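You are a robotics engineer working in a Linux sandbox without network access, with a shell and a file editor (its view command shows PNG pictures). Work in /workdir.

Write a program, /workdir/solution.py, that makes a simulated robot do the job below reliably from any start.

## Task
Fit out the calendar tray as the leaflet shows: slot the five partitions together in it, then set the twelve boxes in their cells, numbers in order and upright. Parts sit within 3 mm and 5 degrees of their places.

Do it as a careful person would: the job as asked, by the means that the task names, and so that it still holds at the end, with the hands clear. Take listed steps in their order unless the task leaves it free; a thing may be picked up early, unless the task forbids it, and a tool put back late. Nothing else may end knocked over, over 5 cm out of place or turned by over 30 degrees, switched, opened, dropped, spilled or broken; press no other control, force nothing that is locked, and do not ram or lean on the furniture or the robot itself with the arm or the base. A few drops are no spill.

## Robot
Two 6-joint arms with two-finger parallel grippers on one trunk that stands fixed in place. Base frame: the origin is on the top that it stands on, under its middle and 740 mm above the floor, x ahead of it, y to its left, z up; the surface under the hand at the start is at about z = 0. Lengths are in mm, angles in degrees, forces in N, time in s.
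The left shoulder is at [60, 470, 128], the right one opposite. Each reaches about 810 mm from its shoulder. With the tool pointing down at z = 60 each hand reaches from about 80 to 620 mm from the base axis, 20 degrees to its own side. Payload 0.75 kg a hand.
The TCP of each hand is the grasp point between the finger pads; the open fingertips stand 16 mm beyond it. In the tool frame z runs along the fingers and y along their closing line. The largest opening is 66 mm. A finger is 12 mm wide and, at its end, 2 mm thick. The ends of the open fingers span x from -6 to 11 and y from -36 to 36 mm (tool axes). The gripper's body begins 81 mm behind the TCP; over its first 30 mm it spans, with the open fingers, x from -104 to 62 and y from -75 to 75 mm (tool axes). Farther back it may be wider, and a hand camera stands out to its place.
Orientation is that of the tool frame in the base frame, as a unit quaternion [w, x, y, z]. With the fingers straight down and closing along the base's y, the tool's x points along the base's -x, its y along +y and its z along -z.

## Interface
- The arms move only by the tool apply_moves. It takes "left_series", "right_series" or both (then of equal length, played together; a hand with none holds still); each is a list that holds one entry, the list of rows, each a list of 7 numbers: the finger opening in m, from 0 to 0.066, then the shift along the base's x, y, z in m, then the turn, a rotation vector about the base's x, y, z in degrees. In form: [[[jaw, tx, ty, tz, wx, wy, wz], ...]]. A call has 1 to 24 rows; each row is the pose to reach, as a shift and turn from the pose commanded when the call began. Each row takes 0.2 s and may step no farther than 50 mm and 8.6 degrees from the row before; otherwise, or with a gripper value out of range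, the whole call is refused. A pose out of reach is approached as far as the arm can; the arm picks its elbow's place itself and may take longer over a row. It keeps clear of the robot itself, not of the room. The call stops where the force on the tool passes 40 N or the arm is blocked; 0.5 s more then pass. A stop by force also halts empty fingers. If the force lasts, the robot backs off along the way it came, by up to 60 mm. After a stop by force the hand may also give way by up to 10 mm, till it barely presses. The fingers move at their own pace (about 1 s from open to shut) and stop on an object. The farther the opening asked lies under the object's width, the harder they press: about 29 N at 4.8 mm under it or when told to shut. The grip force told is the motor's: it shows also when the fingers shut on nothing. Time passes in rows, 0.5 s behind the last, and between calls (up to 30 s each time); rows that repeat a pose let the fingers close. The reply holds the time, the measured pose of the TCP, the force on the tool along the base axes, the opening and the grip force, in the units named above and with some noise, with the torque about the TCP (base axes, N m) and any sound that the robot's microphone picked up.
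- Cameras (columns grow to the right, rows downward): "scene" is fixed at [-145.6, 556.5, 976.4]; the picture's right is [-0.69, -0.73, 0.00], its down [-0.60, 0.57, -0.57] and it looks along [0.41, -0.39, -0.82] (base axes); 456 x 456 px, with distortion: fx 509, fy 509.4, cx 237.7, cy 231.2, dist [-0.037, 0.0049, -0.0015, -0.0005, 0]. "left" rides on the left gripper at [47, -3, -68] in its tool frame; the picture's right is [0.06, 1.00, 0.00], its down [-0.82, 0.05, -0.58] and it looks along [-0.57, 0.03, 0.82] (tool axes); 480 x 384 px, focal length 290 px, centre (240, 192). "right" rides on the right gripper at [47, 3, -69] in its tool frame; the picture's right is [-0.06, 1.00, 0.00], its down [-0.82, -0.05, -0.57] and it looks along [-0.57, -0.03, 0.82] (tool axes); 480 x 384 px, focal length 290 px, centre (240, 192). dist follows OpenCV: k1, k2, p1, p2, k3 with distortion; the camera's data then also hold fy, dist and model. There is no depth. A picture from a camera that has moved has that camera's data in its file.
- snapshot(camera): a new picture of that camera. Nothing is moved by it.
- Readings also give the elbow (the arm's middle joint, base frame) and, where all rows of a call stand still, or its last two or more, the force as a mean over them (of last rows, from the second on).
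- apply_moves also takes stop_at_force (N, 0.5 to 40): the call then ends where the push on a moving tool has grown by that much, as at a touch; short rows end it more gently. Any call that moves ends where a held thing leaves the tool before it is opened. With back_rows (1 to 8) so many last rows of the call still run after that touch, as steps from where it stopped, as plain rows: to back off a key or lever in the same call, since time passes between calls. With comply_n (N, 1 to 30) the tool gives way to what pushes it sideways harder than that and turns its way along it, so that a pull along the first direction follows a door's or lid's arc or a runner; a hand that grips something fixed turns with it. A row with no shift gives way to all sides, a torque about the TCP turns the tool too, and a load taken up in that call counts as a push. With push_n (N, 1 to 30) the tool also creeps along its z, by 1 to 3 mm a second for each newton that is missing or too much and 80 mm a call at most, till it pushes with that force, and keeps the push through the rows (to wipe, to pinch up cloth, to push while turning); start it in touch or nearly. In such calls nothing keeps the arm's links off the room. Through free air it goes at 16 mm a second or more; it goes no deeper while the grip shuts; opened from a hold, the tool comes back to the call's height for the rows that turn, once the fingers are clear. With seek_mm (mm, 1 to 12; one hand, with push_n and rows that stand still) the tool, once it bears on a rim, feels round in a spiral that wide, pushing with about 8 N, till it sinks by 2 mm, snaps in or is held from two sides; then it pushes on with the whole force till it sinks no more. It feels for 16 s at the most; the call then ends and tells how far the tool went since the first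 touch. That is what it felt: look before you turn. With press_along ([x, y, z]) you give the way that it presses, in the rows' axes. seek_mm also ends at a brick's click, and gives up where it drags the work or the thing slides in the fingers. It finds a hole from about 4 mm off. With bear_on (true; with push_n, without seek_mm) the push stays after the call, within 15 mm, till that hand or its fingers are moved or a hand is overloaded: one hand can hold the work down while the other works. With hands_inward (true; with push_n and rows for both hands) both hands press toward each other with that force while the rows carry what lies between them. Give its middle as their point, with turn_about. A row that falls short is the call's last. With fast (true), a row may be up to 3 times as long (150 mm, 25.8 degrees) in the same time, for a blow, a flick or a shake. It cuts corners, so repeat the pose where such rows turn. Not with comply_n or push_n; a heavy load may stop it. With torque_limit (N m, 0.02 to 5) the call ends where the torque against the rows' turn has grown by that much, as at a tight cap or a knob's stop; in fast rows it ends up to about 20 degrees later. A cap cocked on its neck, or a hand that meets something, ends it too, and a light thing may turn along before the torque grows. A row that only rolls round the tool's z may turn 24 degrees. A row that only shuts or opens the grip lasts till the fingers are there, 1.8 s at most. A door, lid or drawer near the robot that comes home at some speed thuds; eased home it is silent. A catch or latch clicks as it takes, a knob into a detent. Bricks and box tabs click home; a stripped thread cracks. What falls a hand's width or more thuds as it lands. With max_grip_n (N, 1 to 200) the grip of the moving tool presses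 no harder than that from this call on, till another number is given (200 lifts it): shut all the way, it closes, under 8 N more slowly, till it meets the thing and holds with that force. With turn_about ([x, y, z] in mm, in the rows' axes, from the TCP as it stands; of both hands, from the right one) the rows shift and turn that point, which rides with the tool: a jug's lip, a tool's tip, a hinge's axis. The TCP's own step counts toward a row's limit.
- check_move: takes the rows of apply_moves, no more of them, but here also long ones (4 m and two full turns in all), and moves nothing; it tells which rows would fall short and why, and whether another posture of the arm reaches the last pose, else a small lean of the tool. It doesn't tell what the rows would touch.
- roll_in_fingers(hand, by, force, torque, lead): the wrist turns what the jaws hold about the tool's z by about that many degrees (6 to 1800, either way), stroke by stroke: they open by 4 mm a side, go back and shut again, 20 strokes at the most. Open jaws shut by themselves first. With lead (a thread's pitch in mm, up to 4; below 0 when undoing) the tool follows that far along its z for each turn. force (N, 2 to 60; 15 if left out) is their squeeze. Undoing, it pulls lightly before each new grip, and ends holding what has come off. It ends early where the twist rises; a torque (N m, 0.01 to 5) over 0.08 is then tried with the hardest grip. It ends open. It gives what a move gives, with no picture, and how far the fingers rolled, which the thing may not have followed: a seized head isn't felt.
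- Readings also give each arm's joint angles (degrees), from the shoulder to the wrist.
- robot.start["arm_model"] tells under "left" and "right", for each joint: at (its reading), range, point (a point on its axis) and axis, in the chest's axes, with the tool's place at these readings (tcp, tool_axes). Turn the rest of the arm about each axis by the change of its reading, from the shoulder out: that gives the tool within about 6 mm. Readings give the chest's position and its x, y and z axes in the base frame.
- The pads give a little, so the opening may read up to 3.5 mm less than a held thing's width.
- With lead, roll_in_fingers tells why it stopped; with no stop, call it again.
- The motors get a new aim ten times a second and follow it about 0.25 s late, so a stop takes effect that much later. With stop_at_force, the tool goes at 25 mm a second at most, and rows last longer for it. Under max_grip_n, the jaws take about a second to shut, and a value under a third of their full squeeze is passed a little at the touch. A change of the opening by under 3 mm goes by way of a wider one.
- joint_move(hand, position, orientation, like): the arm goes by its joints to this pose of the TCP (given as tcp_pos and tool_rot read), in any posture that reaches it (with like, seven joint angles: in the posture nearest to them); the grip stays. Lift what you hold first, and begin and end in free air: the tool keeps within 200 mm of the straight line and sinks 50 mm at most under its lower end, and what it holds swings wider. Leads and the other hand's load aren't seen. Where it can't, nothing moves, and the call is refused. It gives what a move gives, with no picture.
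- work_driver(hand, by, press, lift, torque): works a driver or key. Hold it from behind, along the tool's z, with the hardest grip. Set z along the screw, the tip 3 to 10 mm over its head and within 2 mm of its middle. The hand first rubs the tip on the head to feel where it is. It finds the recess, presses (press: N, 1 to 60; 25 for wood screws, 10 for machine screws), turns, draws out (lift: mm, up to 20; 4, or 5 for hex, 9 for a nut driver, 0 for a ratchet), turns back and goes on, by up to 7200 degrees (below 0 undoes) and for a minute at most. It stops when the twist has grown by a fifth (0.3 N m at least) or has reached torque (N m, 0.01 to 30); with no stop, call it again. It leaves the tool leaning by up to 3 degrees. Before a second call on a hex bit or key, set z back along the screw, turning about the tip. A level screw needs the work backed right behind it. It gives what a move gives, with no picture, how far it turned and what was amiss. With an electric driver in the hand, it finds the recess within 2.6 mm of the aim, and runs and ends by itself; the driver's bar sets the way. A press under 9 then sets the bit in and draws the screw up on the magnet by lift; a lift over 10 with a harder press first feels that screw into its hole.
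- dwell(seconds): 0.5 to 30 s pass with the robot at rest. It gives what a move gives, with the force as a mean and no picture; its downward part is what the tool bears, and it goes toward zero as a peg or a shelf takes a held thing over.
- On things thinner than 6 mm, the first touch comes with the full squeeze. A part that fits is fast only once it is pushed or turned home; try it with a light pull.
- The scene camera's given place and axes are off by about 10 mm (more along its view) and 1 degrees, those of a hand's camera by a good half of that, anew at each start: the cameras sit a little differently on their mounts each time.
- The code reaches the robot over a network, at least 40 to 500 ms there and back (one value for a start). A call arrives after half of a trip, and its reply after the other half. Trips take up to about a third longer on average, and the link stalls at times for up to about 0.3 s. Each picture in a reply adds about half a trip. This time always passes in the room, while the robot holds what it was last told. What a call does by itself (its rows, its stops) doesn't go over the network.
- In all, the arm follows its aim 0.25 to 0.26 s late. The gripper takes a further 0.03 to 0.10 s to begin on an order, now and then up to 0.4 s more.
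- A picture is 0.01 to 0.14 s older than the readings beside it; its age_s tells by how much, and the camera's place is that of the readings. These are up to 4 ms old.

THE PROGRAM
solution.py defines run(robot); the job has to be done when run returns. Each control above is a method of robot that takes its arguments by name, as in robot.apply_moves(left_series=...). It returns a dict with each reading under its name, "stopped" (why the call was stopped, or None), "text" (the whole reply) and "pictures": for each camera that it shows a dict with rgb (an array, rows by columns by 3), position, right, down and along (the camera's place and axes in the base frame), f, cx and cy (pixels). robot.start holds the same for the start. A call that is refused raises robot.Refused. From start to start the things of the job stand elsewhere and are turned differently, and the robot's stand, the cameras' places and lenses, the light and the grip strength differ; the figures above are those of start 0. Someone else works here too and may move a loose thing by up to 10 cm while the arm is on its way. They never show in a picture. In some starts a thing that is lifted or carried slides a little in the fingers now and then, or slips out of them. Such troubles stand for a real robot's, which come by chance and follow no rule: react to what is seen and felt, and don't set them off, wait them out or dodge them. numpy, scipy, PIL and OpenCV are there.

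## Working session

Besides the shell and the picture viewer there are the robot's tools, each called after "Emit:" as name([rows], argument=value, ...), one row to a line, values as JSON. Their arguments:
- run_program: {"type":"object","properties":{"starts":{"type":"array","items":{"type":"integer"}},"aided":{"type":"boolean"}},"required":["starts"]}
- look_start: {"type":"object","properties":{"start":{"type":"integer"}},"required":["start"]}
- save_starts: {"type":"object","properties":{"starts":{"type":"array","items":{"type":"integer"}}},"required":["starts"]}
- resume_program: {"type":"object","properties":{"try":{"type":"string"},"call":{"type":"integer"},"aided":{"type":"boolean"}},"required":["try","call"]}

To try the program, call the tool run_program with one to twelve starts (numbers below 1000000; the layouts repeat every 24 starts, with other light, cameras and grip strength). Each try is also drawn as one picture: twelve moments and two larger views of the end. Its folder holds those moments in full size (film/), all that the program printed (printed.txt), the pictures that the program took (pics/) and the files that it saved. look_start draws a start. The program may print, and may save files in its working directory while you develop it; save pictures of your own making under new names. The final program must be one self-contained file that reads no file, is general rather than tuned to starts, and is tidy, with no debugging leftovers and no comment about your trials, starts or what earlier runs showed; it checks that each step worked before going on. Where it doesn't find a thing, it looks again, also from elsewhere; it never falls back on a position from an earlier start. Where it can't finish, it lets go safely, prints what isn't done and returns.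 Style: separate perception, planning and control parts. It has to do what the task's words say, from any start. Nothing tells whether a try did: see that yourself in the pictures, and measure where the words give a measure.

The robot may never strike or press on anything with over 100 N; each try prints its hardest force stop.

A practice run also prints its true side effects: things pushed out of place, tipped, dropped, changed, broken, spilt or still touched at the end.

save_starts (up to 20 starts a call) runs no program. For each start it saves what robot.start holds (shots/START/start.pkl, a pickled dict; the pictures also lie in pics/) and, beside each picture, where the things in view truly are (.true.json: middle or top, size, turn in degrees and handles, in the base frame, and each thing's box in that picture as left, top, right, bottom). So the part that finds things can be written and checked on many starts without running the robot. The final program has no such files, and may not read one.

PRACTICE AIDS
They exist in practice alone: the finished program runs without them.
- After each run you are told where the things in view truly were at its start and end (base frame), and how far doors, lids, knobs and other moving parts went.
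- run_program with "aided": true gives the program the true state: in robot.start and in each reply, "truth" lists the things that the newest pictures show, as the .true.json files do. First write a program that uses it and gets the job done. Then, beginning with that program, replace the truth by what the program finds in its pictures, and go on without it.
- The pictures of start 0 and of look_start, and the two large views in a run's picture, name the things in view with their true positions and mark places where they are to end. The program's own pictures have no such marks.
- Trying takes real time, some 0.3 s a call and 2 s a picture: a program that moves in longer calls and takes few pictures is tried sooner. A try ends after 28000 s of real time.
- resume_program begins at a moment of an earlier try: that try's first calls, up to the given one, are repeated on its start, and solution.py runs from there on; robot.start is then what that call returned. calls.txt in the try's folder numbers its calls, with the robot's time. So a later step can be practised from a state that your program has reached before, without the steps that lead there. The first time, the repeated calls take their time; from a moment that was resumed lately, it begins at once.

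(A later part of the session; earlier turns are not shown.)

```bash
cd /workdir; for s in 200 201 202 203; do echo "--- $s"; grep -E 'DROPPED|FALLEN|RIGHTING|TROUBLE|SEARCH|tilt [1-9]|STOPPED|update: gone (\[.+\] new|\[\] new \[.+\])|text:' runs/029_start$s/dev.txt | grep -v 'on purpose' | cut -c1-175 | sed 's/  */ /g'; done
```

```text
--- 200
 [46] update: gone [] new [('box 6', 407, -470, -106, 1.0), ('box 10', 378, 436, -32, 1.0), ('box 2', 205, 280, -35, 0.95), ('box 9', 186, -207, -105, 0.97), ('box 12', 389, 
== [117] short partition right from [ 419.72 -281.94] 86 to [322.74 27.97] seat grip [-4.52 0. 23.34] w 3.0 lean 10 tilt 1 -> 0
== [152] short partition right from [ 457.93 -284.57] 86 to [323.32 -31.02] seat grip [-3.77 0. 23.7 ] w 3.0 lean 5 tilt 1 -> 0
== [188] short partition right from [ 494.82 -287.11] 86 to [323.89 -90.02] seat grip [-3.77 0. 23.7 ] w 3.0 lean 5 tilt 1 -> 0
[234] TROUBLE box 1 it isn't where it was
 [237] update: gone ['box 1'] new []
 [237] SEARCH box 1 1 [467.47 -67.23 30. ]
 [245] update: gone [] new [('box 1', 490, -153, -18, 1.0)]
[261] DROPPED box 1 at [272.26 31.88 153.75] true ([297, 31, 68], 176.0, 0)
 [264] SEARCH box 1 0 [272.26 31.88 30. ]
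 [284] FALLEN box 1 near [302. 20. 22.] 4 views -> True [294.72 28.99 62.14] tilt 180 agree 0.89 merit 7019 true ([297, 31, 68], 176.0, 0) cpu 4.8
 [284] RIGHTING True cpu 0.1
== [284] box 1 right from [294.68 29.11] -3 to [196.94 -89.97] table grip [ 0. 7.1 11.21] w 44.0 lean 30 tilt 180 -> 120
 [306] SEARCH box 1 1 [196.94 -89.97 30. ]
 [328] FALLEN box 1 near [194. -94. 42.] 4 views -> True [196.78 -88.43 24.96] tilt 92 agree 0.85 merit 8525 true ([205, -91, 24], 59.0, 90) cpu 4.3
 [328] RIGHTING True cpu 0.1
== [328] box 1 right from [181.75 -79.48] -121 to [ 176.09 -132.39] table grip [ -0. -13.07 25.45] w 44.0 lean 22 tilt 92 -> 28
 [349] SEARCH box 1 2 [ 176.09 -132.39 30. ]
 [361] update: gone [] new [('box 1', 179, -130, 91, 0.99)]
[437] DROPPED box 3 at [384.51 -62.53 129.69] true ([370, -60, 54], -90.0, 30)
 [440] SEARCH box 3 0 [384.51 -62.53 30. ]
 [461] FALLEN box 3 near [382. -48. 22.] 4 views -> True [371.34 -60.69 49.3 ] tilt 150 agree 0.93 merit 10212 true ([370, -60, 54], -90.0, 30) cpu 5.4
 [461] RIGHTING True cpu 0.1
== [461] box 3 right from [362.55 -60.76] -89 to [ 198.3 -115.61] table grip [ -0. -11.94 7.94] w 54.0 lean 10 tilt 150 -> 110
 [482] SEARCH box 3 1 [ 198.3 -115.61 30. ]
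 [504] FALLEN box 3 near [ 182. -120. 22.] 4 views -> True [ 190.48 -111.96 24.85] tilt 92 agree 0.86 merit 9304 true ([199, -114, 24], 60.0, 90) cpu 4.6
 [504] RIGHTING True cpu 0.0
== [504] box 3 right from [ 175.31 -103.25] -120 to [ 125.55 -132.87] table grip [-0. -9.29 19.4 ] w 54.0 lean 32 tilt 92 -> 30
 [525] SEARCH box 3 2 [ 125.55 -132.87 30. ]
 [537] update: gone [] new [('box 3', 120, -133, 90, 0.99)]
[613] DROPPED box 5 at [330.03 51.49 144.77] true ([318, 52, 68], -90.0, 0)
 [616] SEARCH box 5 0 [330.03 51.49 30. ]
 [635] FALLEN box 5 near [320. 48. 22.] 4 views -> True [315.59 50.64 62.41] tilt 179 agree 0.95 merit 7521 true ([318, 52, 68], -90.0, 0) cpu 4.3
 [635] RIGHTING True cpu 0.0
== [635] box 5 right from [315.52 50.77] -89 to [196.94 -89.97] table grip [ 7.1 -0. 11.21] w 42.0 lean 30 tilt 179 -> 120
 [657] SEARCH box 5 1 [196.94 -89.97 30. ]
 [680] FALLEN box 5 near [196. -94. 42.] 4 views -> True [195.62 -91.37 20.17] tilt 93 agree 0.64 merit 4514 true ([205, -94, 22], 176.0, 90) cpu 4.9
 [680] RIGHTING True cpu 0.1
== [680] box 5 right from [180.55 -82.5 ] 147 to [ 176.09 -132.39] table grip [-18.71 0. 27.5 ] w 42.0 lean 23 tilt 93 -> 28
[682] TROUBLE box 5 it isn't where it was
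 [682] SEARCH box 5 0 [195.62 -91.37 30. ]
 [703] FALLEN box 5 near [196. -94. 42.] 4 views -> True [195.71 -91.41 20.18] tilt 93 agree 0.68 merit 4851 true ([205, -94, 22], 176.0, 90) cpu 4.8
 [703] RIGHTING True cpu 0.1
== [703] box 5 right from [180.64 -82.57] -32 to [ 176.09 -132.39] table grip [18.71 -0. 27.5 ] w 42.0 lean 23 tilt 93 -> 28
[711] TROUBLE box 5 it isn't in the fingers
== [716] box 6 right from [ 408.37 -470.67] -106 to [323.03 -1.53] seat grip [ 4.45 9.78 51.93] w 14.0 lean 10 tilt 1 -> 0
[729] DROPPED box 6 at [333.17 -7.43 131.97] true ([327, -4, 68], -90.0, 0)
 [732] SEARCH box 6 0 [333.17 -7.43 30. ]
 [752] FALLEN box 6 near [328. 6. 22.] 4 views -> True [324.68 -5.5 62.02] tilt 179 agree 0.91 merit 7016 true ([327, -4, 68], -90.0, 0) cpu 5.2
 [752] RIGHTING True cpu 0.1
== [752] box 6 right from [324.55 -5.39] 90 to [ 197.18 -114.97] table grip [-7.1 0. 11.21] w 42.0 lean 30 tilt 179 -> 120
 [770] SEARCH box 6 1 [ 197.18 -114.97 30. ]
 [793] FALLEN box 6 near [ 198. -158. 42.] 4 views -> True [ 204.43 -162.95 24.68] tilt 74 agree 0.92 merit 9722 true ([211, -156, 27], -51.0, 73) cpu 4.6
 [793] RIGHTING True cpu 0.0
== [793] box 6 right from [ 191.39 -173.64] -51 to [189. -85.38] table grip [-0. -4.97 25.58] w 54.0 lean 24 tilt 74 -> 20
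 [810] SEARCH box 6 2 [189. -85.38 30. ]
 [832] FALLEN box 6 near [144. -68. 42.] 4 views -> True [149.52 -63.95 20.42] tilt 93 agree 0.9 merit 10563 true ([144, -55, 21], 46.0, 90) cpu 6.0
 [832] RIGHTING True cpu 0.1
== [832] box 6 left from [162.27 -75.91] 47 to [169.76 160.9 ] table grip [-0. -9.38 16.11] w 54.0 lean 13 tilt 93 -> 50
 [854] SEARCH box 6 3 [169.76 160.9 30. ]
 [873] FALLEN box 6 near [196. 182. 42.] 4 views -> True [197.72 177.38 21.08] tilt 91 agree 0.96 merit 10546 true ([209, 184, 21], -60.0, 90) cpu 5.1
 [873] RIGHTING True cpu 0.0
== [873] box 6 left from [182.6 168.57] -60 to [189.93 71.98] table grip [-0. -6.29 24.6 ] w 54.0 lean 31 tilt 91 -> 30
 [894] SEARCH box 6 4 [189.93 71.98 30. ]
 [903] update: gone [] new [('box 6', 188, 71, 121, 0.95)]
[903] TROUBLE box 6 no box 6 is to be seen
== [970] box 8 left from [468.19 51.75] 87 to [183.33 -32.39] table grip [ 0.78 13.45 51.93] w 14.0 lean 11 tilt 1 -> 0
[984] DROPPED box 8 at [242.44 -26.59 148.48] true ([259, -24, 69], 88.0, 4)
 [987] SEARCH box 8 0 [242.44 -26.59 30. ]
 [1011] FALLEN box 8 near [256. -20. 22.] 4 views -> True [258.07 -26.4 61.31] tilt 8 agree 0.61 merit 3408 true ([259, -24, 69], 88.0, 4) cpu 5.2
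 [1011] RIGHTING True cpu 0.1
== [1011] box 8 left from [260.44 -26.19] 89 to [132.6 42.12] table grip [-0. -3. 26.5] w 44.0 lean 8 tilt 8 -> 0
[1014] TROUBLE box 8 it isn't where it was
 [1014] SEARCH box 8 0 [258.07 -26.4 30. ]
 [1037] FALLEN box 8 near [256. -20. 22.] 4 views -> True [257.07 -26.5 62. ] tilt 177 agree 0.63 merit 4329 true ([259, -24, 69], 88.0, 4) cpu 4.8
 [1037] RIGHTING True cpu 0.0
== [1037] box 8 left from [257. -27.54] -90 to [147.02 117.11] table grip [-7.1 0. 11.21] w 42.0 lean 27 tilt 177 -> 120
 [1059] SEARCH box 8 1 [147.02 117.11 30. ]
 [1081] FALLEN box 8 near [144. 110. 42.] 4 views -> True [145.53 116.04 21.14] tilt 91 agree 0.82 merit 6041 true ([158, 119, 22], -151.0, 90) cpu 7.2
 [1081] RIGHTING True cpu 0.0
== [1081] box 8 left from [128.06 115.08] 15 to [173.8 163.22] table grip [ 9.29 0. 19.4 ] w 42.0 lean 31 tilt 91 -> 30
 [1101] SEARCH box 8 2 [173.8 163.22 30. ]
 [1110] update: gone [] new [('box 8', 171, 163, -150, 1.0)]
== [1113] box 8 left from [168.84 161.24] -150 to [183.33 -32.39] table grip [-3.27 7.11 52. ] w 14.0 lean 5 tilt 1 -> 0
== [1167] box 9 right from [ 184.94 -213.64] -113 to [272.51 51.98] seat grip [ 2.9 5.54 51.93] w 14.0 lean 10 tilt 1 -> 0
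--- 201
 [45] update: gone [] new [('box 9', 433, -416, 52, 0.97), ('box 6', 161, -319, 24, 0.88), ('short partition', 373, -235, 70, 0.98), ('box 2', 312, 346, -177, 1.0), ('long pa
== [48] long partition left from [471.66 388.31] 96 to [300.32 69.22] seat grip [ 3.77 0. 23.7 ] w 3.0 lean 5 tilt 1 -> 0
== [81] long partition left from [435.25 384.53] 96 to [347.32 69.54] seat grip [ 3.77 0. 23.7 ] w 3.0 lean 5 tilt 1 -> 0
== [309] box 2 left from [311.78 345.78] -177 to [373.61 99.23] seat grip [-3.72 9.66 52. ] w 14.0 lean 5 tilt 1 -> 0
[322] DROPPED box 2 at [370.28 228.24 146.77] true ([261, 245, 24], -23.0, 90)
 [325] SEARCH box 2 0 [370.28 228.24 30. ]
 [345] FALLEN box 2 near [276. 250. 42.] 4 views -> True [263.31 252.46 26.39] tilt 90 agree 0.91 merit 9983 true ([261, 245, 24], -23.0, 90) cpu 5.3
 [345] RIGHTING True cpu 0.1
== [345] box 2 left from [270.02 268.62] 157 to [124.55 143.05] table grip [-0. -9.29 19.4 ] w 54.0 lean 30 tilt 90 -> 30
[352] TROUBLE box 2 it isn't in the fingers
 [355] SEARCH box 2 0 [262.12 248.99 30. ]
 [375] FALLEN box 2 near [270. 244. 42.] 4 views -> True [261.82 253.19 24.45] tilt 92 agree 0.71 merit 7368 true ([261, 245, 24], -23.0, 90) cpu 5.0
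 [375] RIGHTING True cpu 0.1
== [375] box 2 left from [268.54 269.33] 157 to [124.55 143.05] table grip [-0. -9.29 19.4 ] w 54.0 lean 32 tilt 92 -> 30
[382] TROUBLE box 2 it isn't in the fingers
== [388] box 3 right from [ 516.51 -372.66] -175 to [374.02 40.23] seat grip [ 2.95 3.89 51.61] w 14.0 lean 21 tilt 1 -> 0
 [400] text: heard: thud
[402] DROPPED box 3 at [ 496.83 -161.75 147.82] true ([507, -184, 26], -137.0, 0)
 [405] SEARCH box 3 0 [ 496.83 -161.75 30. ]
 [417] update: gone [] new [('box 3', 508, -183, -136, 1.0), ('short partition', 537, -42, 90, 0.98)]
== [420] box 3 right from [ 506.93 -182.34] -136 to [374.02 40.23] seat grip [ 5.9 9. 51.61] w 14.0 lean 20 tilt 1 -> 0
[527] DROPPED box 6 at [331.62 90.46 141.39] true ([326, 98, 36], -90.0, 0)
 [530] SEARCH box 6 0 [331.62 90.46 30. ]
 [550] FALLEN box 6 near [316. 114. 42.] 4 views -> True [324.51 97.79 27.9 ] tilt 1 agree 0.87 merit 4836 true ([326, 98, 36], -90.0, 0) cpu 4.5
 [550] RIGHTING True cpu 0.1
== [550] box 6 left from [324.5 97.58] -90 to [183.82 68.4 ] table grip [-3. 0. 26.5] w 42.0 lean 1 tilt 1 -> 0
[557] TROUBLE box 6 it isn't in the fingers
 [560] SEARCH box 6 0 [325.54 99.04 30. ]
 [580] FALLEN box 6 near [316. 114. 42.] 4 views -> True [324.02 97.65 28.52] tilt 1 agree 0.9 merit 4880 true ([325, 98, 36], -90.0, 0) cpu 4.0
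 [580] RIGHTING True cpu 0.1
== [580] box 6 left from [323.88 97.4 ] -90 to [183.82 68.4 ] table grip [-3. 0. 26.5] w 42.0 lean 1 tilt 1 -> 0
[587] TROUBLE box 6 it isn't in the fingers
== [592] box 7 left from [249.14 477.58] -103 to [324.02 39.88] seat grip [-3.27 10.89 52. ] w 14.0 lean 5 tilt 1 -> 0
== [621] box 8 left from [177.09 214.02] -158 to [324.4 -14.12] seat grip [-4.45 9.78 51.93] w 14.0 lean 10 tilt 1 -> 0
[664] DROPPED box 9 at [181.47 34.07 131.85] true ([182, 32, 26], -179.0, 0)
 [667] SEARCH box 9 0 [181.47 34.07 30. ]
 [678] update: gone [] new [('box 9', 181, 32, -179, 1.0)]
== [681] box 9 left from [181.36 31.29] -179 to [273.24 152.53] seat grip [-3.55 10.29 52. ] w 14.0 lean 4 tilt 1 -> 0
 [720] STOPPED stopped in row 6 (left hand): the held thing left the tool; the commanded pose is now the measured one
 [720] text: stopped in row 6 (left hand): the held thing left the tool; the commanded pose is now the measured one
[720] TROUBLE box 10 the move was stopped: stopped in row 6 (left hand): the held thing left the tool; the commanded pose is now the measured one
 [723] SEARCH box 10 0 [343.52 182.6 30. ]
 [732] update: gone [] new [('box 10', 380, 267, -57, 0.96)]
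== [762] box 11 right from [ 238. -443.03] 103 to [274.03 39.53] seat grip [ 2.26 5.09 51.93] w 14.0 lean 10 tilt 1 -> 0
 [774] text: heard: thud
[776] DROPPED box 11 at [ 343.56 -141.92 146.17] true ([352, -116, 26], -137.0, 0)
 [779] SEARCH box 11 0 [ 343.56 -141.92 30. ]
 [790] update: gone [] new [('box 11', 351, -116, -136, 1.0)]
== [793] box 11 right from [ 351.69 -116.36] -136 to [274.03 39.53] seat grip [ 3.91 11.26 51.93] w 14.0 lean 10 tilt 1 -> 0
== [821] box 12 left from [481.06 159.34] 74 to [274.4 -14.47] seat grip [-3.55 10.29 52. ] w 14.0 lean 5 tilt 1 -> 0
--- 202
 [46] update: gone [] new [('box 10', 260, 311, 91, 1.0), ('box 7', 352, 346, -16, 1.0), ('box 5', 343, 154, -155, 1.0), ('short partition', 432, -364, 91, 0.95), ('box 7', 2
[92] TROUBLE long partition it won't go in
 [138] SEARCH long partition 0 [137.16 120.86 30. ]
 [151] update: gone [] new [('long partition', 128, 122, 79, 0.98)]
== [153] long partition right from [127.81 123.31] 79 to [351.71 -78. ] seat grip [ 0.57 0. 24.47] w 3.0 lean 15 tilt 1 -> 0
== [326] box 2 left from [233.76 153.21] 61 to [378.06 -48.36] seat grip [-3.79 4.48 51.61] w 14.0 lean 19 tilt 1 -> 0
[340] DROPPED box 2 at [382.17 -44.01 136.16] true ([370, -50, 54], -90.0, 30)
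 [343] SEARCH box 2 0 [382.17 -44.01 30. ]
 [366] FALLEN box 2 near [388. -36. 22.] 4 views -> True [376.7 -47.34 49.17] tilt 150 agree 0.91 merit 8424 true ([370, -50, 54], -90.0, 30) cpu 5.3
 [366] RIGHTING True cpu 0.1
== [366] box 2 right from [368. -47.37] -90 to [ 202.72 -137.09] table grip [ -0. -11.94 7.94] w 54.0 lean 10 tilt 150 -> 110
 [387] SEARCH box 2 1 [ 202.72 -137.09 30. ]
 [411] FALLEN box 2 near [ 190. -146. 42.] 4 views -> True [ 194.83 -135.17 25.33] tilt 91 agree 0.85 merit 9178 true ([199, -141, 24], 60.0, 90) cpu 4.4
 [411] RIGHTING True cpu 0.0
== [411] box 2 right from [ 179.72 -126.35] 60 to [ 196.45 -208.24] table grip [ 0. 9.29 19.4 ] w 54.0 lean 31 tilt 91 -> 30
 [433] SEARCH box 2 2 [ 196.45 -208.24 30. ]
 [444] update: gone [] new [('box 2', 198, -211, -121, 0.98)]
== [447] box 2 right from [ 197.66 -210.55] -121 to [378.06 -48.36] seat grip [ 3.27 10.89 52. ] w 14.0 lean 4 tilt 1 -> 0
== [475] box 3 right from [ 180.57 -373.07] 162 to [ 378.37 -107.36] seat grip [-1.89 5.73 52. ] w 14.0 lean 6 tilt 1 -> 0
== [505] box 4 right from [ 206.52 -510.07] -118 to [ 378.65 -161.36] seat grip [ 0.66 12.72 52. ] w 14.0 lean 6 tilt 1 -> 0
[519] DROPPED box 4 at [ 390.89 -165.94 133.15] true ([367, -157, 63], -98.0, 38)
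 [522] SEARCH box 4 0 [ 390.89 -165.94 30. ]
 [544] FALLEN box 4 near [ 384. -154. 22.] 4 views -> True [ 373.51 -158.17 59.36] tilt 143 agree 0.87 merit 8529 true ([367, -157, 63], -98.0, 38) cpu 4.8
 [544] RIGHTING True cpu 0.0
== [544] box 4 right from [ 366.78 -150.05] -98 to [ 203.63 -137.62] table grip [ 9.29 -0. 15.6 ] w 48.0 lean 38 tilt 143 -> 90
 [566] SEARCH box 4 1 [ 203.63 -137.62 30. ]
 [591] FALLEN box 4 near [ 182. -136. 42.] 4 views -> True [ 184.64 -127.08 24.95] tilt 91 agree 0.94 merit 9944 true ([189, -133, 22], 163.0, 90) cpu 4.4
 [591] RIGHTING True cpu 0.0
== [591] box 4 right from [ 169.63 -118.08] -17 to [ 196.45 -208.24] table grip [ 9.29 0. 19.4 ] w 48.0 lean 31 tilt 91 -> 30
 [613] SEARCH box 4 2 [ 196.45 -208.24 30. ]
 [624] update: gone [] new [('box 4', 200, -209, -31, 0.97)]
== [656] box 5 left from [343.65 154.01] -155 to [327.77 5.37] seat grip [-1.89 5.73 52. ] w 14.0 lean 6 tilt 1 -> 0
[671] DROPPED box 5 at [342.49 61. 146.11] true ([397, 102, 22], 153.0, 90)
 [674] SEARCH box 5 0 [342.49 61. 30. ]
 [693] FALLEN box 5 near [400. 92. 42.] 4 views -> True [396.72 95.6 24.09] tilt 92 agree 0.87 merit 7111 true ([397, 102, 22], 153.0, 90) cpu 4.2
 [693] RIGHTING True cpu 0.0
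== [693] box 5 left from [391.99 78.76] -100 to [194.87 100.5 ] table grip [-6.29 0. 24.6 ] w 42.0 lean 32 tilt 92 -> 30
 [714] SEARCH box 5 1 [194.87 100.5 30. ]
 [723] update: gone [] new [('box 5', 196, 103, -144, 0.99)]
== [725] box 5 left from [196.57 102.15] -145 to [327.77 5.37] seat grip [-3.55 10.29 52. ] w 14.0 lean 5 tilt 1 -> 0
== [754] box 6 right from [ 291.69 -580.33] -135 to [328.06 -48.63] seat grip [ 3.72 9.66 52. ] w 14.0 lean 5 tilt 1 -> 0
== [919] box 11 right from [ 492.33 -584.44] 68 to [ 278.37 -107.89] seat grip [ 3.55 10.29 52. ] w 14.0 lean 6 tilt 1 -> 0
[933] DROPPED box 11 at [ 370.31 -173.37 148.92] true ([316, -280, 20], 12.0, 150)
 [936] SEARCH box 11 0 [ 370.31 -173.37 30. ]
 [958] FALLEN box 11 near [ 318. -268. 62.] 4 views -> True [ 319.12 -274.15 28.04] tilt 152 agree 0.97 merit 15057 true ([316, -280, 20], 12.0, 150) cpu 3.8
 [958] RIGHTING True cpu 0.0
== [958] box 11 right from [ 317.31 -266.12] -168 to [ 203.8 -212.48] table grip [-0. -4.97 9.42] w 54.0 lean 22 tilt 152 -> 100
 [979] SEARCH box 11 1 [ 203.8 -212.48 30. ]
 [1002] FALLEN box 11 near [ 182. -216. 42.] 4 views -> True [ 190.17 -206.88 24.97] tilt 92 agree 0.85 merit 9737 true ([179, -204, 24], -121.0, 90) cpu 5.6
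 [1002] RIGHTING True cpu 0.0
== [1002] box 11 right from [ 205.25 -215.75] 60 to [ 196.45 -208.24] table grip [-0. -9.29 19.4 ] w 54.0 lean 32 tilt 92 -> 30
[1005] TROUBLE box 11 it isn't where it was
 [1005] SEARCH box 11 0 [ 190.17 -206.88 30. ]
 [1027] FALLEN box 11 near [ 130. -170. 42.] 4 views -> True [ 136.16 -160.17 24.5 ] tilt 92 agree 0.92 merit 10578 true ([125, -157, 24], -121.0, 90) cpu 4.9
 [1027] RIGHTING True cpu 0.0
== [1027] box 11 right from [ 151.16 -169.17] 59 to [ 196.45 -208.24] table grip [-0. -9.29 19.4 ] w 54.0 lean 32 tilt 92 -> 30
 [1048] SEARCH box 11 1 [ 196.45 -208.24 30. ]
 [1059] update: gone [] new [('box 11', 199, -209, -120, 0.93)]
== [1061] box 11 right from [ 198.96 -209.18] -121 to [ 278.37 -107.89] seat grip [-1.89 5.73 52. ] w 14.0 lean 6 tilt 1 -> 0
 [1104] text: heard: thud
[1106] DROPPED box 12 at [180.52 -43.61 139.33] true unseen
 [1109] SEARCH box 12 0 [180.52 -43.61 30. ]
 [1120] update: gone [] new [('box 12', 193, -58, 60, 0.95)]
--- 203
 [46] update: gone [] new [('box 6', 173, -326, 87, 0.93), ('short partition', 360, -344, 116, 0.9), ('box 11', 411, -511, 88, 0.93), ('box 1', 213, -415, -52, 0.97), ('box 2
== [184] short partition right from [ 361.6 -344.12] 116 to [ 326.86 -137.86] seat grip [-3.77 0. 23.7 ] w 3.0 lean 5 tilt 1 -> 0
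== [301] box 3 right from [ 489.29 -508.83] -89 to [ 376.85 -108.34] seat grip [ 3.72 9.66 52. ] w 14.0 lean 5 tilt 1 -> 0
[314] DROPPED box 3 at [ 436.57 -171.33 150.81] true ([447, -244, 27], -82.0, 90)
 [317] SEARCH box 3 0 [ 436.57 -171.33 30. ]
 [338] FALLEN box 3 near [ 442. -236. 62.] 4 views -> True [ 446.2 -234.67 28.81] tilt 91 agree 0.96 merit 9961 true ([447, -244, 27], -82.0, 90) cpu 4.9
 [338] RIGHTING True cpu 0.0
== [338] box 3 right from [ 441.3 -217.87] 68 to [ 194.46 -208.28] table grip [-9.29 0. 19.4 ] w 48.0 lean 31 tilt 91 -> 30
[345] TROUBLE box 3 it isn't in the fingers
 [348] SEARCH box 3 0 [ 448.37 -237.19 30. ]
 [360] update: gone [] new [('short partition', 536, -92, 90, 0.71)]
 [372] FALLEN box 3 near [ 444. -238. 62.] 4 views -> True [ 447.04 -234.58 30.14] tilt 90 agree 0.81 merit 7224 true ([448, -244, 27], -84.0, 90) cpu 4.9
 [372] RIGHTING True cpu 0.0
== [372] box 3 right from [ 442.23 -217.75] 44 to [ 194.46 -208.28] table grip [-9.29 0. 19.4 ] w 48.0 lean 30 tilt 90 -> 30
 [379] text: heard: crack
[379] TROUBLE box 3 it isn't in the fingers
== [384] box 4 right from [ 470.11 -155.88] -173 to [ 376.87 -162.34] seat grip [-1.29 12.55 52. ] w 14.0 lean 6 tilt 1 -> 0
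[387] TROUBLE box 4 it isn't where it was
 [390] update: gone ['box 4', 'short partition'] new []
 [390] SEARCH box 4 1 [ 470.13 -156.06 30. ]
 [401] update: gone [] new [('box 4', 500, -100, -173, 1.0), ('short partition', 674, -166, 90, 0.81)]
== [403] box 4 right from [499.86 -99.53] -173 to [ 376.87 -162.34] seat grip [ 2.26 12.91 51.93] w 14.0 lean 11 tilt 1 -> 0
[417] DROPPED box 4 at [ 389.07 -164.27 130.76] true ([370, -164, 54], -90.0, 30)
 [420] SEARCH box 4 0 [ 389.07 -164.27 30. ]
 [442] FALLEN box 4 near [ 386. -160. 22.] 4 views -> True [ 374.99 -163.03 49.66] tilt 150 agree 0.92 merit 8080 true ([370, -164, 54], -90.0, 30) cpu 4.8
 [442] RIGHTING True cpu 0.1
== [442] box 4 right from [ 366.29 -163.01] -90 to [ 202.04 -212.66] table grip [ -0. -11.49 7.4 ] w 44.0 lean 30 tilt 150 -> 90
 [463] SEARCH box 4 1 [ 202.04 -212.66 30. ]
 [485] FALLEN box 4 near [ 184. -194. 22.] 4 views -> True [ 184.53 -201.66 24.95] tilt 91 agree 0.86 merit 8677 true ([190, -207, 24], 60.0, 90) cpu 5.1
 [485] RIGHTING True cpu 0.0
== [485] box 4 right from [ 169.43 -192.83] -120 to [ 194.46 -208.28] table grip [-0. -9.29 19.4 ] w 44.0 lean 31 tilt 91 -> 30
 [506] SEARCH box 4 2 [ 194.46 -208.28 30. ]
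 [517] update: gone [] new [('box 4', 197, -210, -119, 0.99)]
== [642] box 8 left from [353.8 232.21] -101 to [186.81 21.09] table grip [ 3.55 7.71 52. ] w 14.0 lean 5 tilt 1 -> 0
 [653] text: heard: thud
[655] DROPPED box 8 at [287.37 98.89 136.79] true ([291, 97, 26], -141.0, 0)
 [658] SEARCH box 8 0 [287.37 98.89 30. ]
 [667] update: gone [] new [('box 8', 293, 99, -141, 1.0)]
== [670] box 8 right from [293.33 97.92] -141 to [ 326.87 -162.36] seat grip [ 3.79 13.52 51.61] w 14.0 lean 19 tilt 1 -> 0
== [730] box 10 left from [257. 234.78] -32 to [276.83 -49.38] seat grip [-2.9 5.54 51.93] w 14.0 lean 10 tilt 1 -> 0
[744] DROPPED box 10 at [282.08 138.94 135.8 ] true ([291, 137, 26], -39.0, 0)
 [747] SEARCH box 10 0 [282.08 138.94 30. ]
 [756] update: gone [] new [('box 10', 294, 139, -39, 0.9)]
== [758] box 10 left from [293.48 138.72] -39 to [276.83 -49.38] seat grip [-4.53 11.61 51.8 ] w 14.0 lean 15 tilt 1 -> 0
== [786] box 11 right from [ 412.09 -510.75] 88 to [ 276.85 -108.38] seat grip [-0. 5.23 52. ] w 14.0 lean 4 tilt 1 -> 0
== [816] box 12 right from [139.54 152.13] -90 to [ 276.87 -162.38] seat grip [ 6.42 10.13 51.36] w 14.0 lean 25 tilt 1 -> 0
[830] DROPPED box 12 at [ 284.72 -133.46 152.95] true unseen
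 [833] SEARCH box 12 0 [ 284.72 -133.46 30. ]
 [856] FALLEN box 12 near [ 274. -150. 62.] 4 views -> False [ 276.42 -162.11 52.21] tilt 148 agree 0.48 merit 4147 true unseen cpu 4.6
 [867] FALLEN box 12 near [ 434. -236. 62.] 4 views -> True [ 446.75 -234.13 35.12] tilt 91 agree 0.79 merit 7256 true unseen cpu 5.4
 [867] RIGHTING True cpu 0.0
== [867] box 12 right from [ 442.03 -217.28] -164 to [ 194.43 -108.28] table grip [-0. -6.29 24.6 ] w 44.0 lean 31 tilt 91 -> 30
 [889] SEARCH box 12 1 [ 194.43 -108.28 30. ]
 [900] update: gone [] new [('box 3', 194, -102, 147, 0.77)]
 [912] FALLEN box 12 near [ 278. -152. 62.] 4 views -> True [ 275.98 -162.08 57.27] tilt 58 agree 0.88 merit 7308 true unseen cpu 5.0
 [912] RIGHTING True cpu 0.0
== [912] box 12 right from [ 285.15 -150.43] -71 to [ 186.88 -178.91] table grip [-5.44 13.56 51.06] w 14.0 lean 28 tilt 58 -> 0
 [932] SEARCH box 12 2 [ 186.88 -178.91 30. ]
 [943] update: gone [] new [('box 12', 186, -176, -170, 1.0)]
```

```bash
cd /workdir; f(){ awk -v a=$2 -v b=$3 '{ if (match($0,/\[[0-9]+\]/)) {n=substr($0,RSTART+1,RLENGTH-2)+0; if(n>=a&&n<=b) print}}' runs/029_start$1/dev.txt | cut -c1-170 | sed 's/  */ /g'; echo; }; f 203 339 348; f 203 373 381; f 201 346 353; f 201 376 383; f 200 704 712; f 202 48 138 | grep -v 'seated\|refine' | head -90
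```

```text
 [339] r at [ 443.5 -239.2 99.6] miss [ 0.34 -0.62 -1.37 -0.56 -0.01 -0.07] F [ 1 -1 2] 66.0
 [340] refine box 3 True [ 1.2 0.7 0.56 0.23 0.14 -0.56]
 [341] r at [ 443.7 -239.1 87.6] miss [-0.28 -0.22 -2.19 -0.15 -0.3 0.2 ] F [2 1 2] 66.0
 [342] r at [ 443.2 -238.8 77.7] miss [-0.6 0.07 0.84 0.06 -0.17 0.1 ] F [2 0 3] 66.0
 [343] r at [ 443.9 -239. 55.2] miss [ 0.39 -0.17 0.2 -0.02 0.12 0.11] F [0 0 3] 66.0
 [344] r at [ 444.1 -238.9 35.5] miss [ 0.84 -0.12 0.36 0.02 -0.05 -0.26] F [1 1 3] 66.0
 [345] r at [ 444.1 -239. 35.3] miss [ 0.84 -0.22 0.16 0.02 -0.09 -0.1 ] F [0 0 0] 43.8
[345] TROUBLE box 3 it isn't in the fingers
 [346] r at [ 444.1 -238.9 35.4] miss [ 0. 0.1 0.1 -0.07 -0.09 -0.02] F [ 0 0 -1] 64.0
 [347] r at [ 445.8 -238.8 46.3] miss [ 1.59 0.13 0.97 -0.19 -0.36 -0.3 ] F [ 0 0 -4] 64.0
 [348] r at [ 445.6 -238.8 72.6] miss [ 1.11 0.2 1.44 -0.03 -0.56 -0.29] F [ 0 0 -4] 64.0
 [348] SEARCH box 3 0 [ 448.37 -237.19 30. ]

 [373] r at [ 444.6 -239.7 101.3] miss [ 0.59 -1.25 -1.01 -0.47 -0.29 0.13] F [-1 0 1] 64.0
 [374] refine box 3 True [ 6.72 0.46 -3.79 0.14 0.19 -0.76]
 [375] r at [ 443.4 -234.6 85.3] miss [-0.21 -0.03 -0.33 -0.08 -0.2 0.35] F [1 0 3] 64.0
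 [376] r at [ 444.1 -234. 71.9] miss [ 0.7 0.56 -0.8 -0.06 0.07 0.21] F [ 1 -1 2] 64.0
 [377] r at [ 442.2 -233.6 50.3] miss [-0.86 0.94 -0.54 0.16 -0. 0.19] F [1 2 3] 64.0
 [378] r at [ 442.3 -234.1 31.2] miss [-0.46 0.4 0.22 0.03 0.09 0. ] F [1 1 3] 64.0
 [379] text: heard: crack
 [379] r at [ 443. -234.5 30.8] miss [ 0.24 0. -0.18 -0.13 -0.07 -0.12] F [-1 0 0] 42.7
[379] TROUBLE box 3 it isn't in the fingers
 [380] r at [ 443.2 -234.6 30.9] miss [ 0.2 -0.1 0.1 -0.03 0.06 -0.24] F [-2 0 -1] 64.1
 [381] r at [ 444. -234.5 41.6] miss [ 0.7 0.13 0.77 0.03 -0.11 -0.17] F [ 0 1 -5] 64.1

 [346] l at [258.3 249.7 97.7] miss [-2.05 0.2 -0.38 -0.24 0.58 0.09] F [0 2 1] 65.8
 [347] refine box 2 True [-0.66 1.47 1.47 -0.19 -0.04 -0.24]
 [348] l at [260.5 247.4 86.7] miss [ 0.05 -0.52 0.14 -0.25 -0.02 0.19] F [ 0 -1 3] 65.8
 [349] l at [260.5 247.7 72.9] miss [ 0.11 -0.32 -0.69 0.06 0.16 0.16] F [0 0 2] 65.8
 [350] l at [260.6 247.8 52. ] miss [ 0.31 -0.4 0.33 -0.26 0.07 -0.08] F [ 0 -1 2] 65.8
 [351] l at [259.8 248.3 32.5] miss [-0.4 -0.05 0.76 -0.22 -0.07 -0.03] F [ 0 -1 2] 65.8
 [352] l at [259.7 248.3 32. ] miss [-0.5 -0.05 0.26 -0.1 0.01 -0.1 ] F [-1 2 0] 49.7
[352] TROUBLE box 2 it isn't in the fingers
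 [353] l at [259.7 248.1 32.2] miss [ 0. -0.2 0.2 0. 0. 0. ] F [ 0 -1 -1] 65.8

 [376] l at [258.7 251.1 96.1] miss [ 0. 1.08 -1.48 -0.38 0.22 -0.03] F [0 0 2] 65.8
 [377] refine box 2 True [-1.45 3.3 -2.73 -0.26 -0.15 -0.44]
 [378] l at [261.5 251.6 82.5] miss [ 0.16 -0.48 -0.21 0.04 0.21 0.26] F [ 0 -1 2] 65.8
 [379] l at [261.3 252.5 69.4] miss [ 0.04 0.31 -0.34 -0.25 0.12 0.39] F [ 0 -1 2] 65.8
 [380] l at [261.5 252.4 47.9] miss [ 0.37 0.03 0.08 -0.32 0.07 0.18] F [ 1 -1 2] 65.8
 [381] l at [261.5 252.5 27.7] miss [ 0.48 -0.03 -0.19 0.25 0.24 0.24] F [0 0 2] 65.8
 [382] l at [261.3 251.5 27.4] miss [ 0.28 -1.03 -0.49 0.17 0.13 -0.23] F [0 1 0] 48.7
[382] TROUBLE box 2 it isn't in the fingers
 [383] l at [260.9 251.2 27.6] miss [-0.4 -0.3 0.2 0.07 -0.05 -0.17] F [ 0 0 -1] 65.8

 [705] r at [207.7 -96.6 106.5] miss [ 0.54 -0.56 -2.06 -0.26 0.46 0.28] F [0 0 3] 65.8
 [706] refine box 5 True [ 8.63 1.67 -1.39 -0.17 0.05 -0.03]
 [707] r at [205.1 -96.8 105.8] miss [-0.28 0.26 -1.45 -0.43 0.46 -0.09] F [2 0 2] 58.1
 [708] r at [205.2 -96.7 93.8] miss [-0.26 0.24 -0.41 0.17 0.03 0.46] F [0 0 4] 58.1
 [709] r at [205.5 -96.3 72.5] miss [-0.1 0.46 0.38 -0.14 0.06 0.18] F [2 0 2] 58.1
 [710] r at [205.1 -96.9 51.7] miss [-0.63 -0.3 -0.34 0.09 0.18 0. ] F [1 1 2] 58.1
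 [711] r at [205.6 -97. 51.5] miss [-0.13 -0.4 -0.54 0.1 0.03 0.24] F [2 3 0] 37.7
[711] TROUBLE box 5 it isn't in the fingers
 [712] r at [205.7 -96.9 51.3] miss [ 0.1 0.1 -0.2 0.01 0.14 -0.13] F [ 1 2 -1] 57.8

 [48] l at [505.3 232.6 181.8] miss [-1.7 -0.49 7.48 -0.61 -0.94 0.19] F [ 7 -3 3] 66.0
 [49] recognise long partition -> long partition True [0.64 0.6 0.05 0.69 0.12 0.01]
== [49] long partition left from [459.37 247.55] 79 to [304.71 -78.25] seat grip [-5.23 0. 22.92] w 3.0 lean 15 tilt 0 -> 0
 [50] l at [457.8 240.2 92.5] miss [ 2.29 -0. -5.12 0.16 0.16 0.03] F [2 0 3] 66.0
 [52] l at [456.2 238.4 63.8] miss [ 0.44 -1.21 -3.73 0.31 0.14 0.16] F [ 1 -2 3] 18.9
 [53] l at [455.9 240.8 53.9] miss [ 0.19 1.15 -2.64 0.2 -0.24 -0. ] F [ 2 -1 2] 18.9
 [54] l at [456.2 239.8 40.4] miss [ 0.56 0.09 -1.15 0.13 0.04 -0.17] F [ 2 -1 3] 18.9
 [55] l at [454.9 240.1 27. ] miss [-0.68 0.34 -0.55 -0.06 0.05 -0.12] F [1 0 4] 18.9
 [56] l at [455.1 240. 26.6] miss [-0.48 0.24 -0.95 -0.05 0.04 -0.04] F [-1 2 0] 2.5
 [57] l at [455.9 238.3 36.2] miss [ 0.82 -1.67 -0.4 -0.5 -0.26 -0.26] F [ 1 -1 -4] 2.5
 [58] l at [455.5 239.1 60.8] miss [ 0.45 -0.8 -1.78 -0.23 -0.2 -0.35] F [-1 0 -4] 2.5
 [61] l at [298.9 -71.3 103.9] miss [-2.33 2.49 -5.21 0.35 0.96 -0.31] F [-3 9 -1] 2.5 rel [-1.77 -2.74 71.73 -0.97 -2.26 -0.29]
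 [62] r at [ 244.3 -194.2 157.4] miss [ 0.94 -0.2 -0.94 -0.35 0.16 -0.22] F [-1 0 4] 65.8
 [63] l at [301.5 -74.5 93.9] miss [ 0.21 -0.7 -2.79 0.28 0.42 -0.18] F [-2 4 1] 2.5 rel [ 1.47 0.04 61.77 -0.42 -2.35 -0.16]
 [65] follow 3.0 [ 0.82 118.85 0.98 196.79 0.95 94.15 0.87 270.78] slid [-0.19 0.27 -0.32 -0.4 -0.12 -0. ] rel [ 0.85 -0.14 61.21 -0.94 -2.38 -0.15]
 [66] l at [300.8 -74.6 87.2] miss [-0.03 -1.38 0.21 0.15 0.32 -0.24] F [0 2 2] 2.5 rel [ 2.2 -0.16 54.78 -0.33 -2.48 -0.22]
 [67] l at [300.1 -71.8 75.5] miss [-0.77 1.42 -1.49 -0.18 -0.04 -0.45] F [ 0 -2 2] 2.5 rel [-0.47 -0.83 43.12 0.03 -2.8 -0.47]
 [69] l at [300.3 -72.6 60.3] miss [-0.66 -1.32 5.38 -0.77 0.2 -0.04] F [0 0 8] 2.5 rel [ 0.34 -0.75 27.92 -0.2 -2.81 -0.04]
 [70] l at [300.6 -72.9 58.7] miss [-0.36 -1.62 7.78 -0.93 0.03 -0.02] F [ 0 3 10] 2.5 rel [ 0.71 -0.4 26.34 -0.04 -2.97 -0.02]
 [72] follow 3.0 [ 0.8 127.05 0.96 150.91 0.98 73.03 0.89 277.65] slid [ 0.17 -0.07 0.38 -0.45 0.12 -0.85] rel [-0.28 -1.64 26.55 -0.57 -2.74 -0.96]
 [73] l at [302.8 -73.9 65.9] miss [ 1.35 -0.52 1.1 -0.48 0.04 0.25] F [-5 11 -1] 2.5 rel [ 0.71 1.35 33.92 -0.05 -0.48 0.25]
 [73] INSERT FAILED it has caught on an edge
 [74] l at [303. -74.7 79.5] miss [ 0.26 -0.79 3.6 -0.63 -0.37 -0.09] F [-1 2 -5] 2.5 rel [ 1.74 1.73 47.58 0.31 -1.11 0.15]
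 [75] l at [303.1 -75.3 103.1] miss [ 0.5 -1.36 1.07 -0.39 -0.28 -0.02] F [-1 2 -4] 2.5 rel [ 2.23 1.94 71.16 0.23 -0.87 0.22]
 [76] l at [300.5 -73.7 96.1] miss [-0.88 -0.4 -0.31 -0.14 0.15 0.26] F [-3 6 0] 2.5 rel [ 1.34 -0.91 64.3 -0.14 -2.77 0.26]
 [78] follow 3.0 [ 0.82 129.71 0.99 161.92 0.85 92.95 0.84 271.78] slid [ 0.18 0.05 -0.08 0.37 -0.97 0.79] rel [ 0.65 -0.93 64.01 0.2 -3.69 0.94]
 [79] l at [302.1 -73.8 87.9] miss [ 0.92 -0.65 1.31 -0.14 -0.08 -0.07] F [ 2 -1 2] 2.5 rel [ 1.59 0.95 55.92 0.08 -2.77 -0.07]
 [80] l at [302. -72.6 76.8] miss [ 0.76 0.53 0.21 -0.15 -0.06 -0.02] F [ 1 -3 2] 2.5 rel [ 0.41 0.78 44.82 0.06 -2.78 -0.02]
 [82] l at [301.5 -72.5 62.8] miss [ 0.16 -1.32 8.28 -0.81 0.01 -0.16] F [ 0 0 14] 2.6 rel [ 0.35 0.15 30.83 -0.01 -2.85 -0.15]
 [83] l at [301.9 -72.8 62.8] miss [ 0.56 -1.62 12.28 -0.98 -0.15 -0.05] F [-3 7 12] 2.6 rel [ 0.72 0.61 30.85 0.14 -3.02 -0.06]
 [85] follow 3.0 [ 0.74 129.31 0.99 152.88 0.99 57.37 0.87 279.28] slid [-1.51 -0.11 0.41 -0.34 6.8 -0.62] rel [-1.41 0.61 22.01 -0.3 4.46 -0.54]
 [86] l at [301. -73.4 63.5] miss [-0.52 -1.81 0.48 0.09 0.08 0.15] F [ 6 -11 0] 2.5 rel [ 1.79 -0.52 31.97 -0.07 0.08 0.15]
 [86] INSERT FAILED it has caught on an edge
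 [87] l at [302.8 -75.5 76.7] miss [ 1.87 -2.08 3.2 -0.4 -0.18 0.47] F [ 3 -8 0] 2.5 rel [ 4.02 1.48 45.22 0.11 -0.33 0.63]
 [88] l at [302.1 -74.5 101.6] miss [ 1.36 -1.01 0.07 -0.07 -0.04 0.44] F [-1 1 -4] 2.5 rel [ 2.84 0.91 70.07 -0.03 0.01 0.59]
 [89] l at [302. -73. 97.5] miss [ 0.84 -1.23 1.13 0. 0.18 0.2 ] F [ 1 -2 2] 2.5 rel [ 0.34 0.8 65.72 -0.18 2.63 0.2 ]
 [91] follow 3.0 [ 0.83 128.71 0.99 205.5 0.94 94.35 0.84 275.8 ] slid [-0.73 0.14 -0.62 0.36 1.37 0.65] rel [-1.48 0.69 65.06 0.2 3.94 0.82]
 [91] INSERT FAILED it hangs askew in the fingers
 [92] l at [302.5 -74.2 103.6] miss [ 0.81 -2.13 1.85 -0.17 -0.18 -0.15] F [ 3 -8 -1] 2.5 rel [ 0.72 1.56 71.53 0.38 3.77 0.68]
[92] TROUBLE long partition it won't go in
 [93] r at [ 249.8 -358.1 242. ] miss [-0.15 -1.29 2.9 0.46 0.16 -0.01] F [3 2 3] 65.8
 [95] l at [451.2 240.7 100.9] miss [-3.61 1.45 -1.95 0.2 -0.15 0.14] F [-5 4 0] 2.4 rel [ 0.78 4.23 75.05 -0.11 -0.22 0.12]
 [96] l at [453.3 238.6 81.8] miss [-1.5 -0.73 0.92 0.19 -0.14 0.08] F [-2 1 1] 2.4 rel [-0.94 1.62 55.94 -0.11 -0.21 0.08]
 [97] follow 3.0 [ 0.95 135.61 0. 0. ] slid [-0.67 0.08 -2.68 -0.1 2.71 -0.06] rel [-2.22 2.42 52.66 -0.19 2.55 0.05]
 [98] l at [133.4 115.7 112.8] miss [ 1.65 -0.66 2.37 -0.1 -0.63 0.17] F [ 1 -2 3] 2.4 rel [-186.97 289.86 82.46 -0.83 2.53 0.21]
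 [99] l at [133.3 116.5 89.6] miss [ 1.5 0.07 1.15 -0.1 -0.6 0.11] F [-1 -1 2] 2.4 rel [-186.29 290.01 59.24 -0.8 2.54 0.15]
 [100] l at [131.4 115.8 73.7] miss [-0.44 -0.67 0.24 -0.07 -0.08 0. ] F [ 0 -1 3] 2.4 rel [-187.42 291.88 43.28 -0.28 2.61 0.05]
 [101] l at [131.3 116. 59.7] miss [-0.58 -0.51 1.23 0.01 0.04 -0.18] F [ 0 -2 2] 2.4 rel [-187.27 292.01 29.28 -0.14 2.54 -0.12]
 [102] l at [131.4 115.7 51.6] miss [-0.51 -0.84 1.13 -0.06 -0.03 -0.14] F [ 0 -1 3] 2.4 rel [-187.6 291.79 21.17 -0.23 2.6 -0.09]
 [103] l at [131.1 117.4 43.2] miss [-0.84 0.84 0.72 -0.13 0.06 -0.14] F [-1 -2 3] 2.4 rel [-186.06 292.43 12.74 -0.15 2.69 -0.1 ]
 [104] l at [131.2 117. 35.2] miss [-0.77 0.42 0.71 0.02 0.06 -0.16] F [ 0 -1 3] 2.4 rel [-186.39 292.23 4.75 -0.12 2.54 -0.11]
 [105] l at [131. 116.3 27.7] miss [-1. -0.31 1.21 -0.15 0.07 -0.1 ] F [ 0 -2 2] 2.4 rel [-187.22 292.27 -2.77 -0.15 2.72 -0.05]
 [106] l at [131. 116.3 27.6] miss [ 0. 0. -0.1 0. 0. 0. ] F [-1 1 -1] 19.3
 [107] l at [131.3 115.3 37.4] miss [ 0.34 -0.97 -0.19 -0.4 -0.06 0. ] F [ 0 1 -4] 19.3
 [108] l at [131.4 116.1 64.8] miss [ 0.53 -0.09 1.23 -0.4 -0.1 0.07] F [-1 0 -5] 19.3
 [109] l at [416.4 251.3 161.8] miss [-0.69 -2.95 -1.18 0.24 0.39 -0.01] F [ 1 -1 3] 65.4
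 [110] recognise long partition -> long partition True [ 0.25 -0.23 -0.39 -0.22 0.03 -0.08]
== [110] long partition left from [495.13 239.88] 79 to [304.71 -78.25] seat grip [ 0.57 0. 24.47] w 3.0 lean 15 tilt 0 -> 0
 [111] l at [493.3 240.5 99.8] miss [ 0.85 1.5 -0.05 -0.28 0.82 0.16] F [1 0 2] 65.4
 [113] l at [493.1 241.1 69.2] miss [ 1.23 1.92 0.16 -0.43 0.43 0.37] F [ 1 -1 3] 19.4
 [114] l at [491.3 240.2 58.4] miss [-0.65 1. 0.35 -0.05 0.01 0.21] F [ 2 -1 3] 19.4
 [115] l at [491.7 239.3 43.4] miss [-0.37 0.06 0.34 -0.05 0.2 0.04] F [ 0 -1 3] 19.4
 [116] l at [491.8 238.9 30.8] miss [-0.38 -0.38 1.73 -0.07 0.04 -0.02] F [ 1 -1 3] 19.4
 [117] l at [491.9 238.8 30.5] miss [-0.28 -0.48 1.43 -0.15 -0.01 -0.19] F [0 1 0] 2.3
 [118] l at [493.4 236.9 40.4] miss [ 1.51 -1.86 -0.09 -0.16 0.06 -0.37] F [ 0 1 -4] 2.3
 [119] l at [492.2 237.8 65.7] miss [ 0.33 -0.85 -0.77 -0.04 0.11 -0.22] F [-1 0 -4] 2.3
 [121] l at [300. -79.5 108.4] miss [-0.78 -0.88 -5.01 0.76 -0.39 -0.34] F [ 2 -4 2] 2.3 rel [ 1.44 -0.59 72.04 0.39 -1.88 -0.35]
 [122] r at [ 217.1 -181.1 208.4] miss [ 1. -0.23 -1.81 -0.35 0.05 -0.3 ] F [0 0 4] 65.8
 [123] l at [300.1 -78.9 99.5] miss [-0.75 -0.3 -1.49 0.5 -0.33 -0.47] F [ 3 -3 2] 2.3 rel [ 0.97 -0.59 63.13 0.32 -2.13 -0.47]
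 [125] follow 3.0 [ 0.99 97.42 0.99 222.92 0.96 95.28 0.9 246.83] slid [-1.52 0.1 0.19 -0.1 0.1 -0.01] rel [-0.08 -1.45 63.23 0.21 -2.01 -0.49]
 [126] l at [300.9 -79.9 92. ] miss [-0.11 -0.07 0.96 -0.01 -0.28 -0.06] F [ 1 -2 2] 2.3 rel [ 0.97 0.02 55.57 0.28 -2.65 -0.07]
 [127] l at [300.9 -79.3 79.4] miss [-0.17 0.51 -1.64 -0.03 -0.08 0.12] F [-2 3 0] 2.3 rel [ 0.4 -0.15 42.96 0.08 -2.66 0.11]
 [129] l at [302. -78.4 58.5] miss [ 0.82 -0.53 -0.43 -0.28 -0.05 0.14] F [-2 0 0] 2.3 rel [-0.6 0.82 22.07 0.05 -2.33 0.14]
 [131] follow 3.0 [ 0.9 89.85 0.98 135.53 0.92 81.98 0.86 240.48] slid [-0.94 -0.28 0.42 -0.18 2.27 -0.42] rel [-1.12 -0.62 22.71 -0.35 -0.03 -0.13]
 [132] l at [302.3 -78.6 45.6] miss [ 0.63 1.16 -0.34 0.46 -0.06 0.23] F [0 0 2] 2.3 rel [-1.36 0.67 9.69 0.06 0.45 0.23]
 [133] l at [302.1 -79. 36.1] miss [ 0.35 0.72 1.16 0.11 0.06 -0.06] F [-1 0 4] 2.3 rel [-0.78 0.34 0.16 -0.06 0.12 -0.06]
 [134] l at [301.6 -78.7 34.8] miss [-0.5 0.3 -1.3 0.08 0.08 -0.01] F [ 1 -2 -1] 18.6
 [135] l at [301.6 -78.4 46.8] miss [ 0.07 0.33 2. 0.08 0.05 -0.15] F [-1 0 -4] 18.6
 [136] l at [302.5 -79.8 71.2] miss [ 1.13 -1. 0.4 0.17 -0.01 0.1 ] F [ 0 2 -3] 18.6
 [138] SEARCH long partition 0 [137.16 120.86 30. ]
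```

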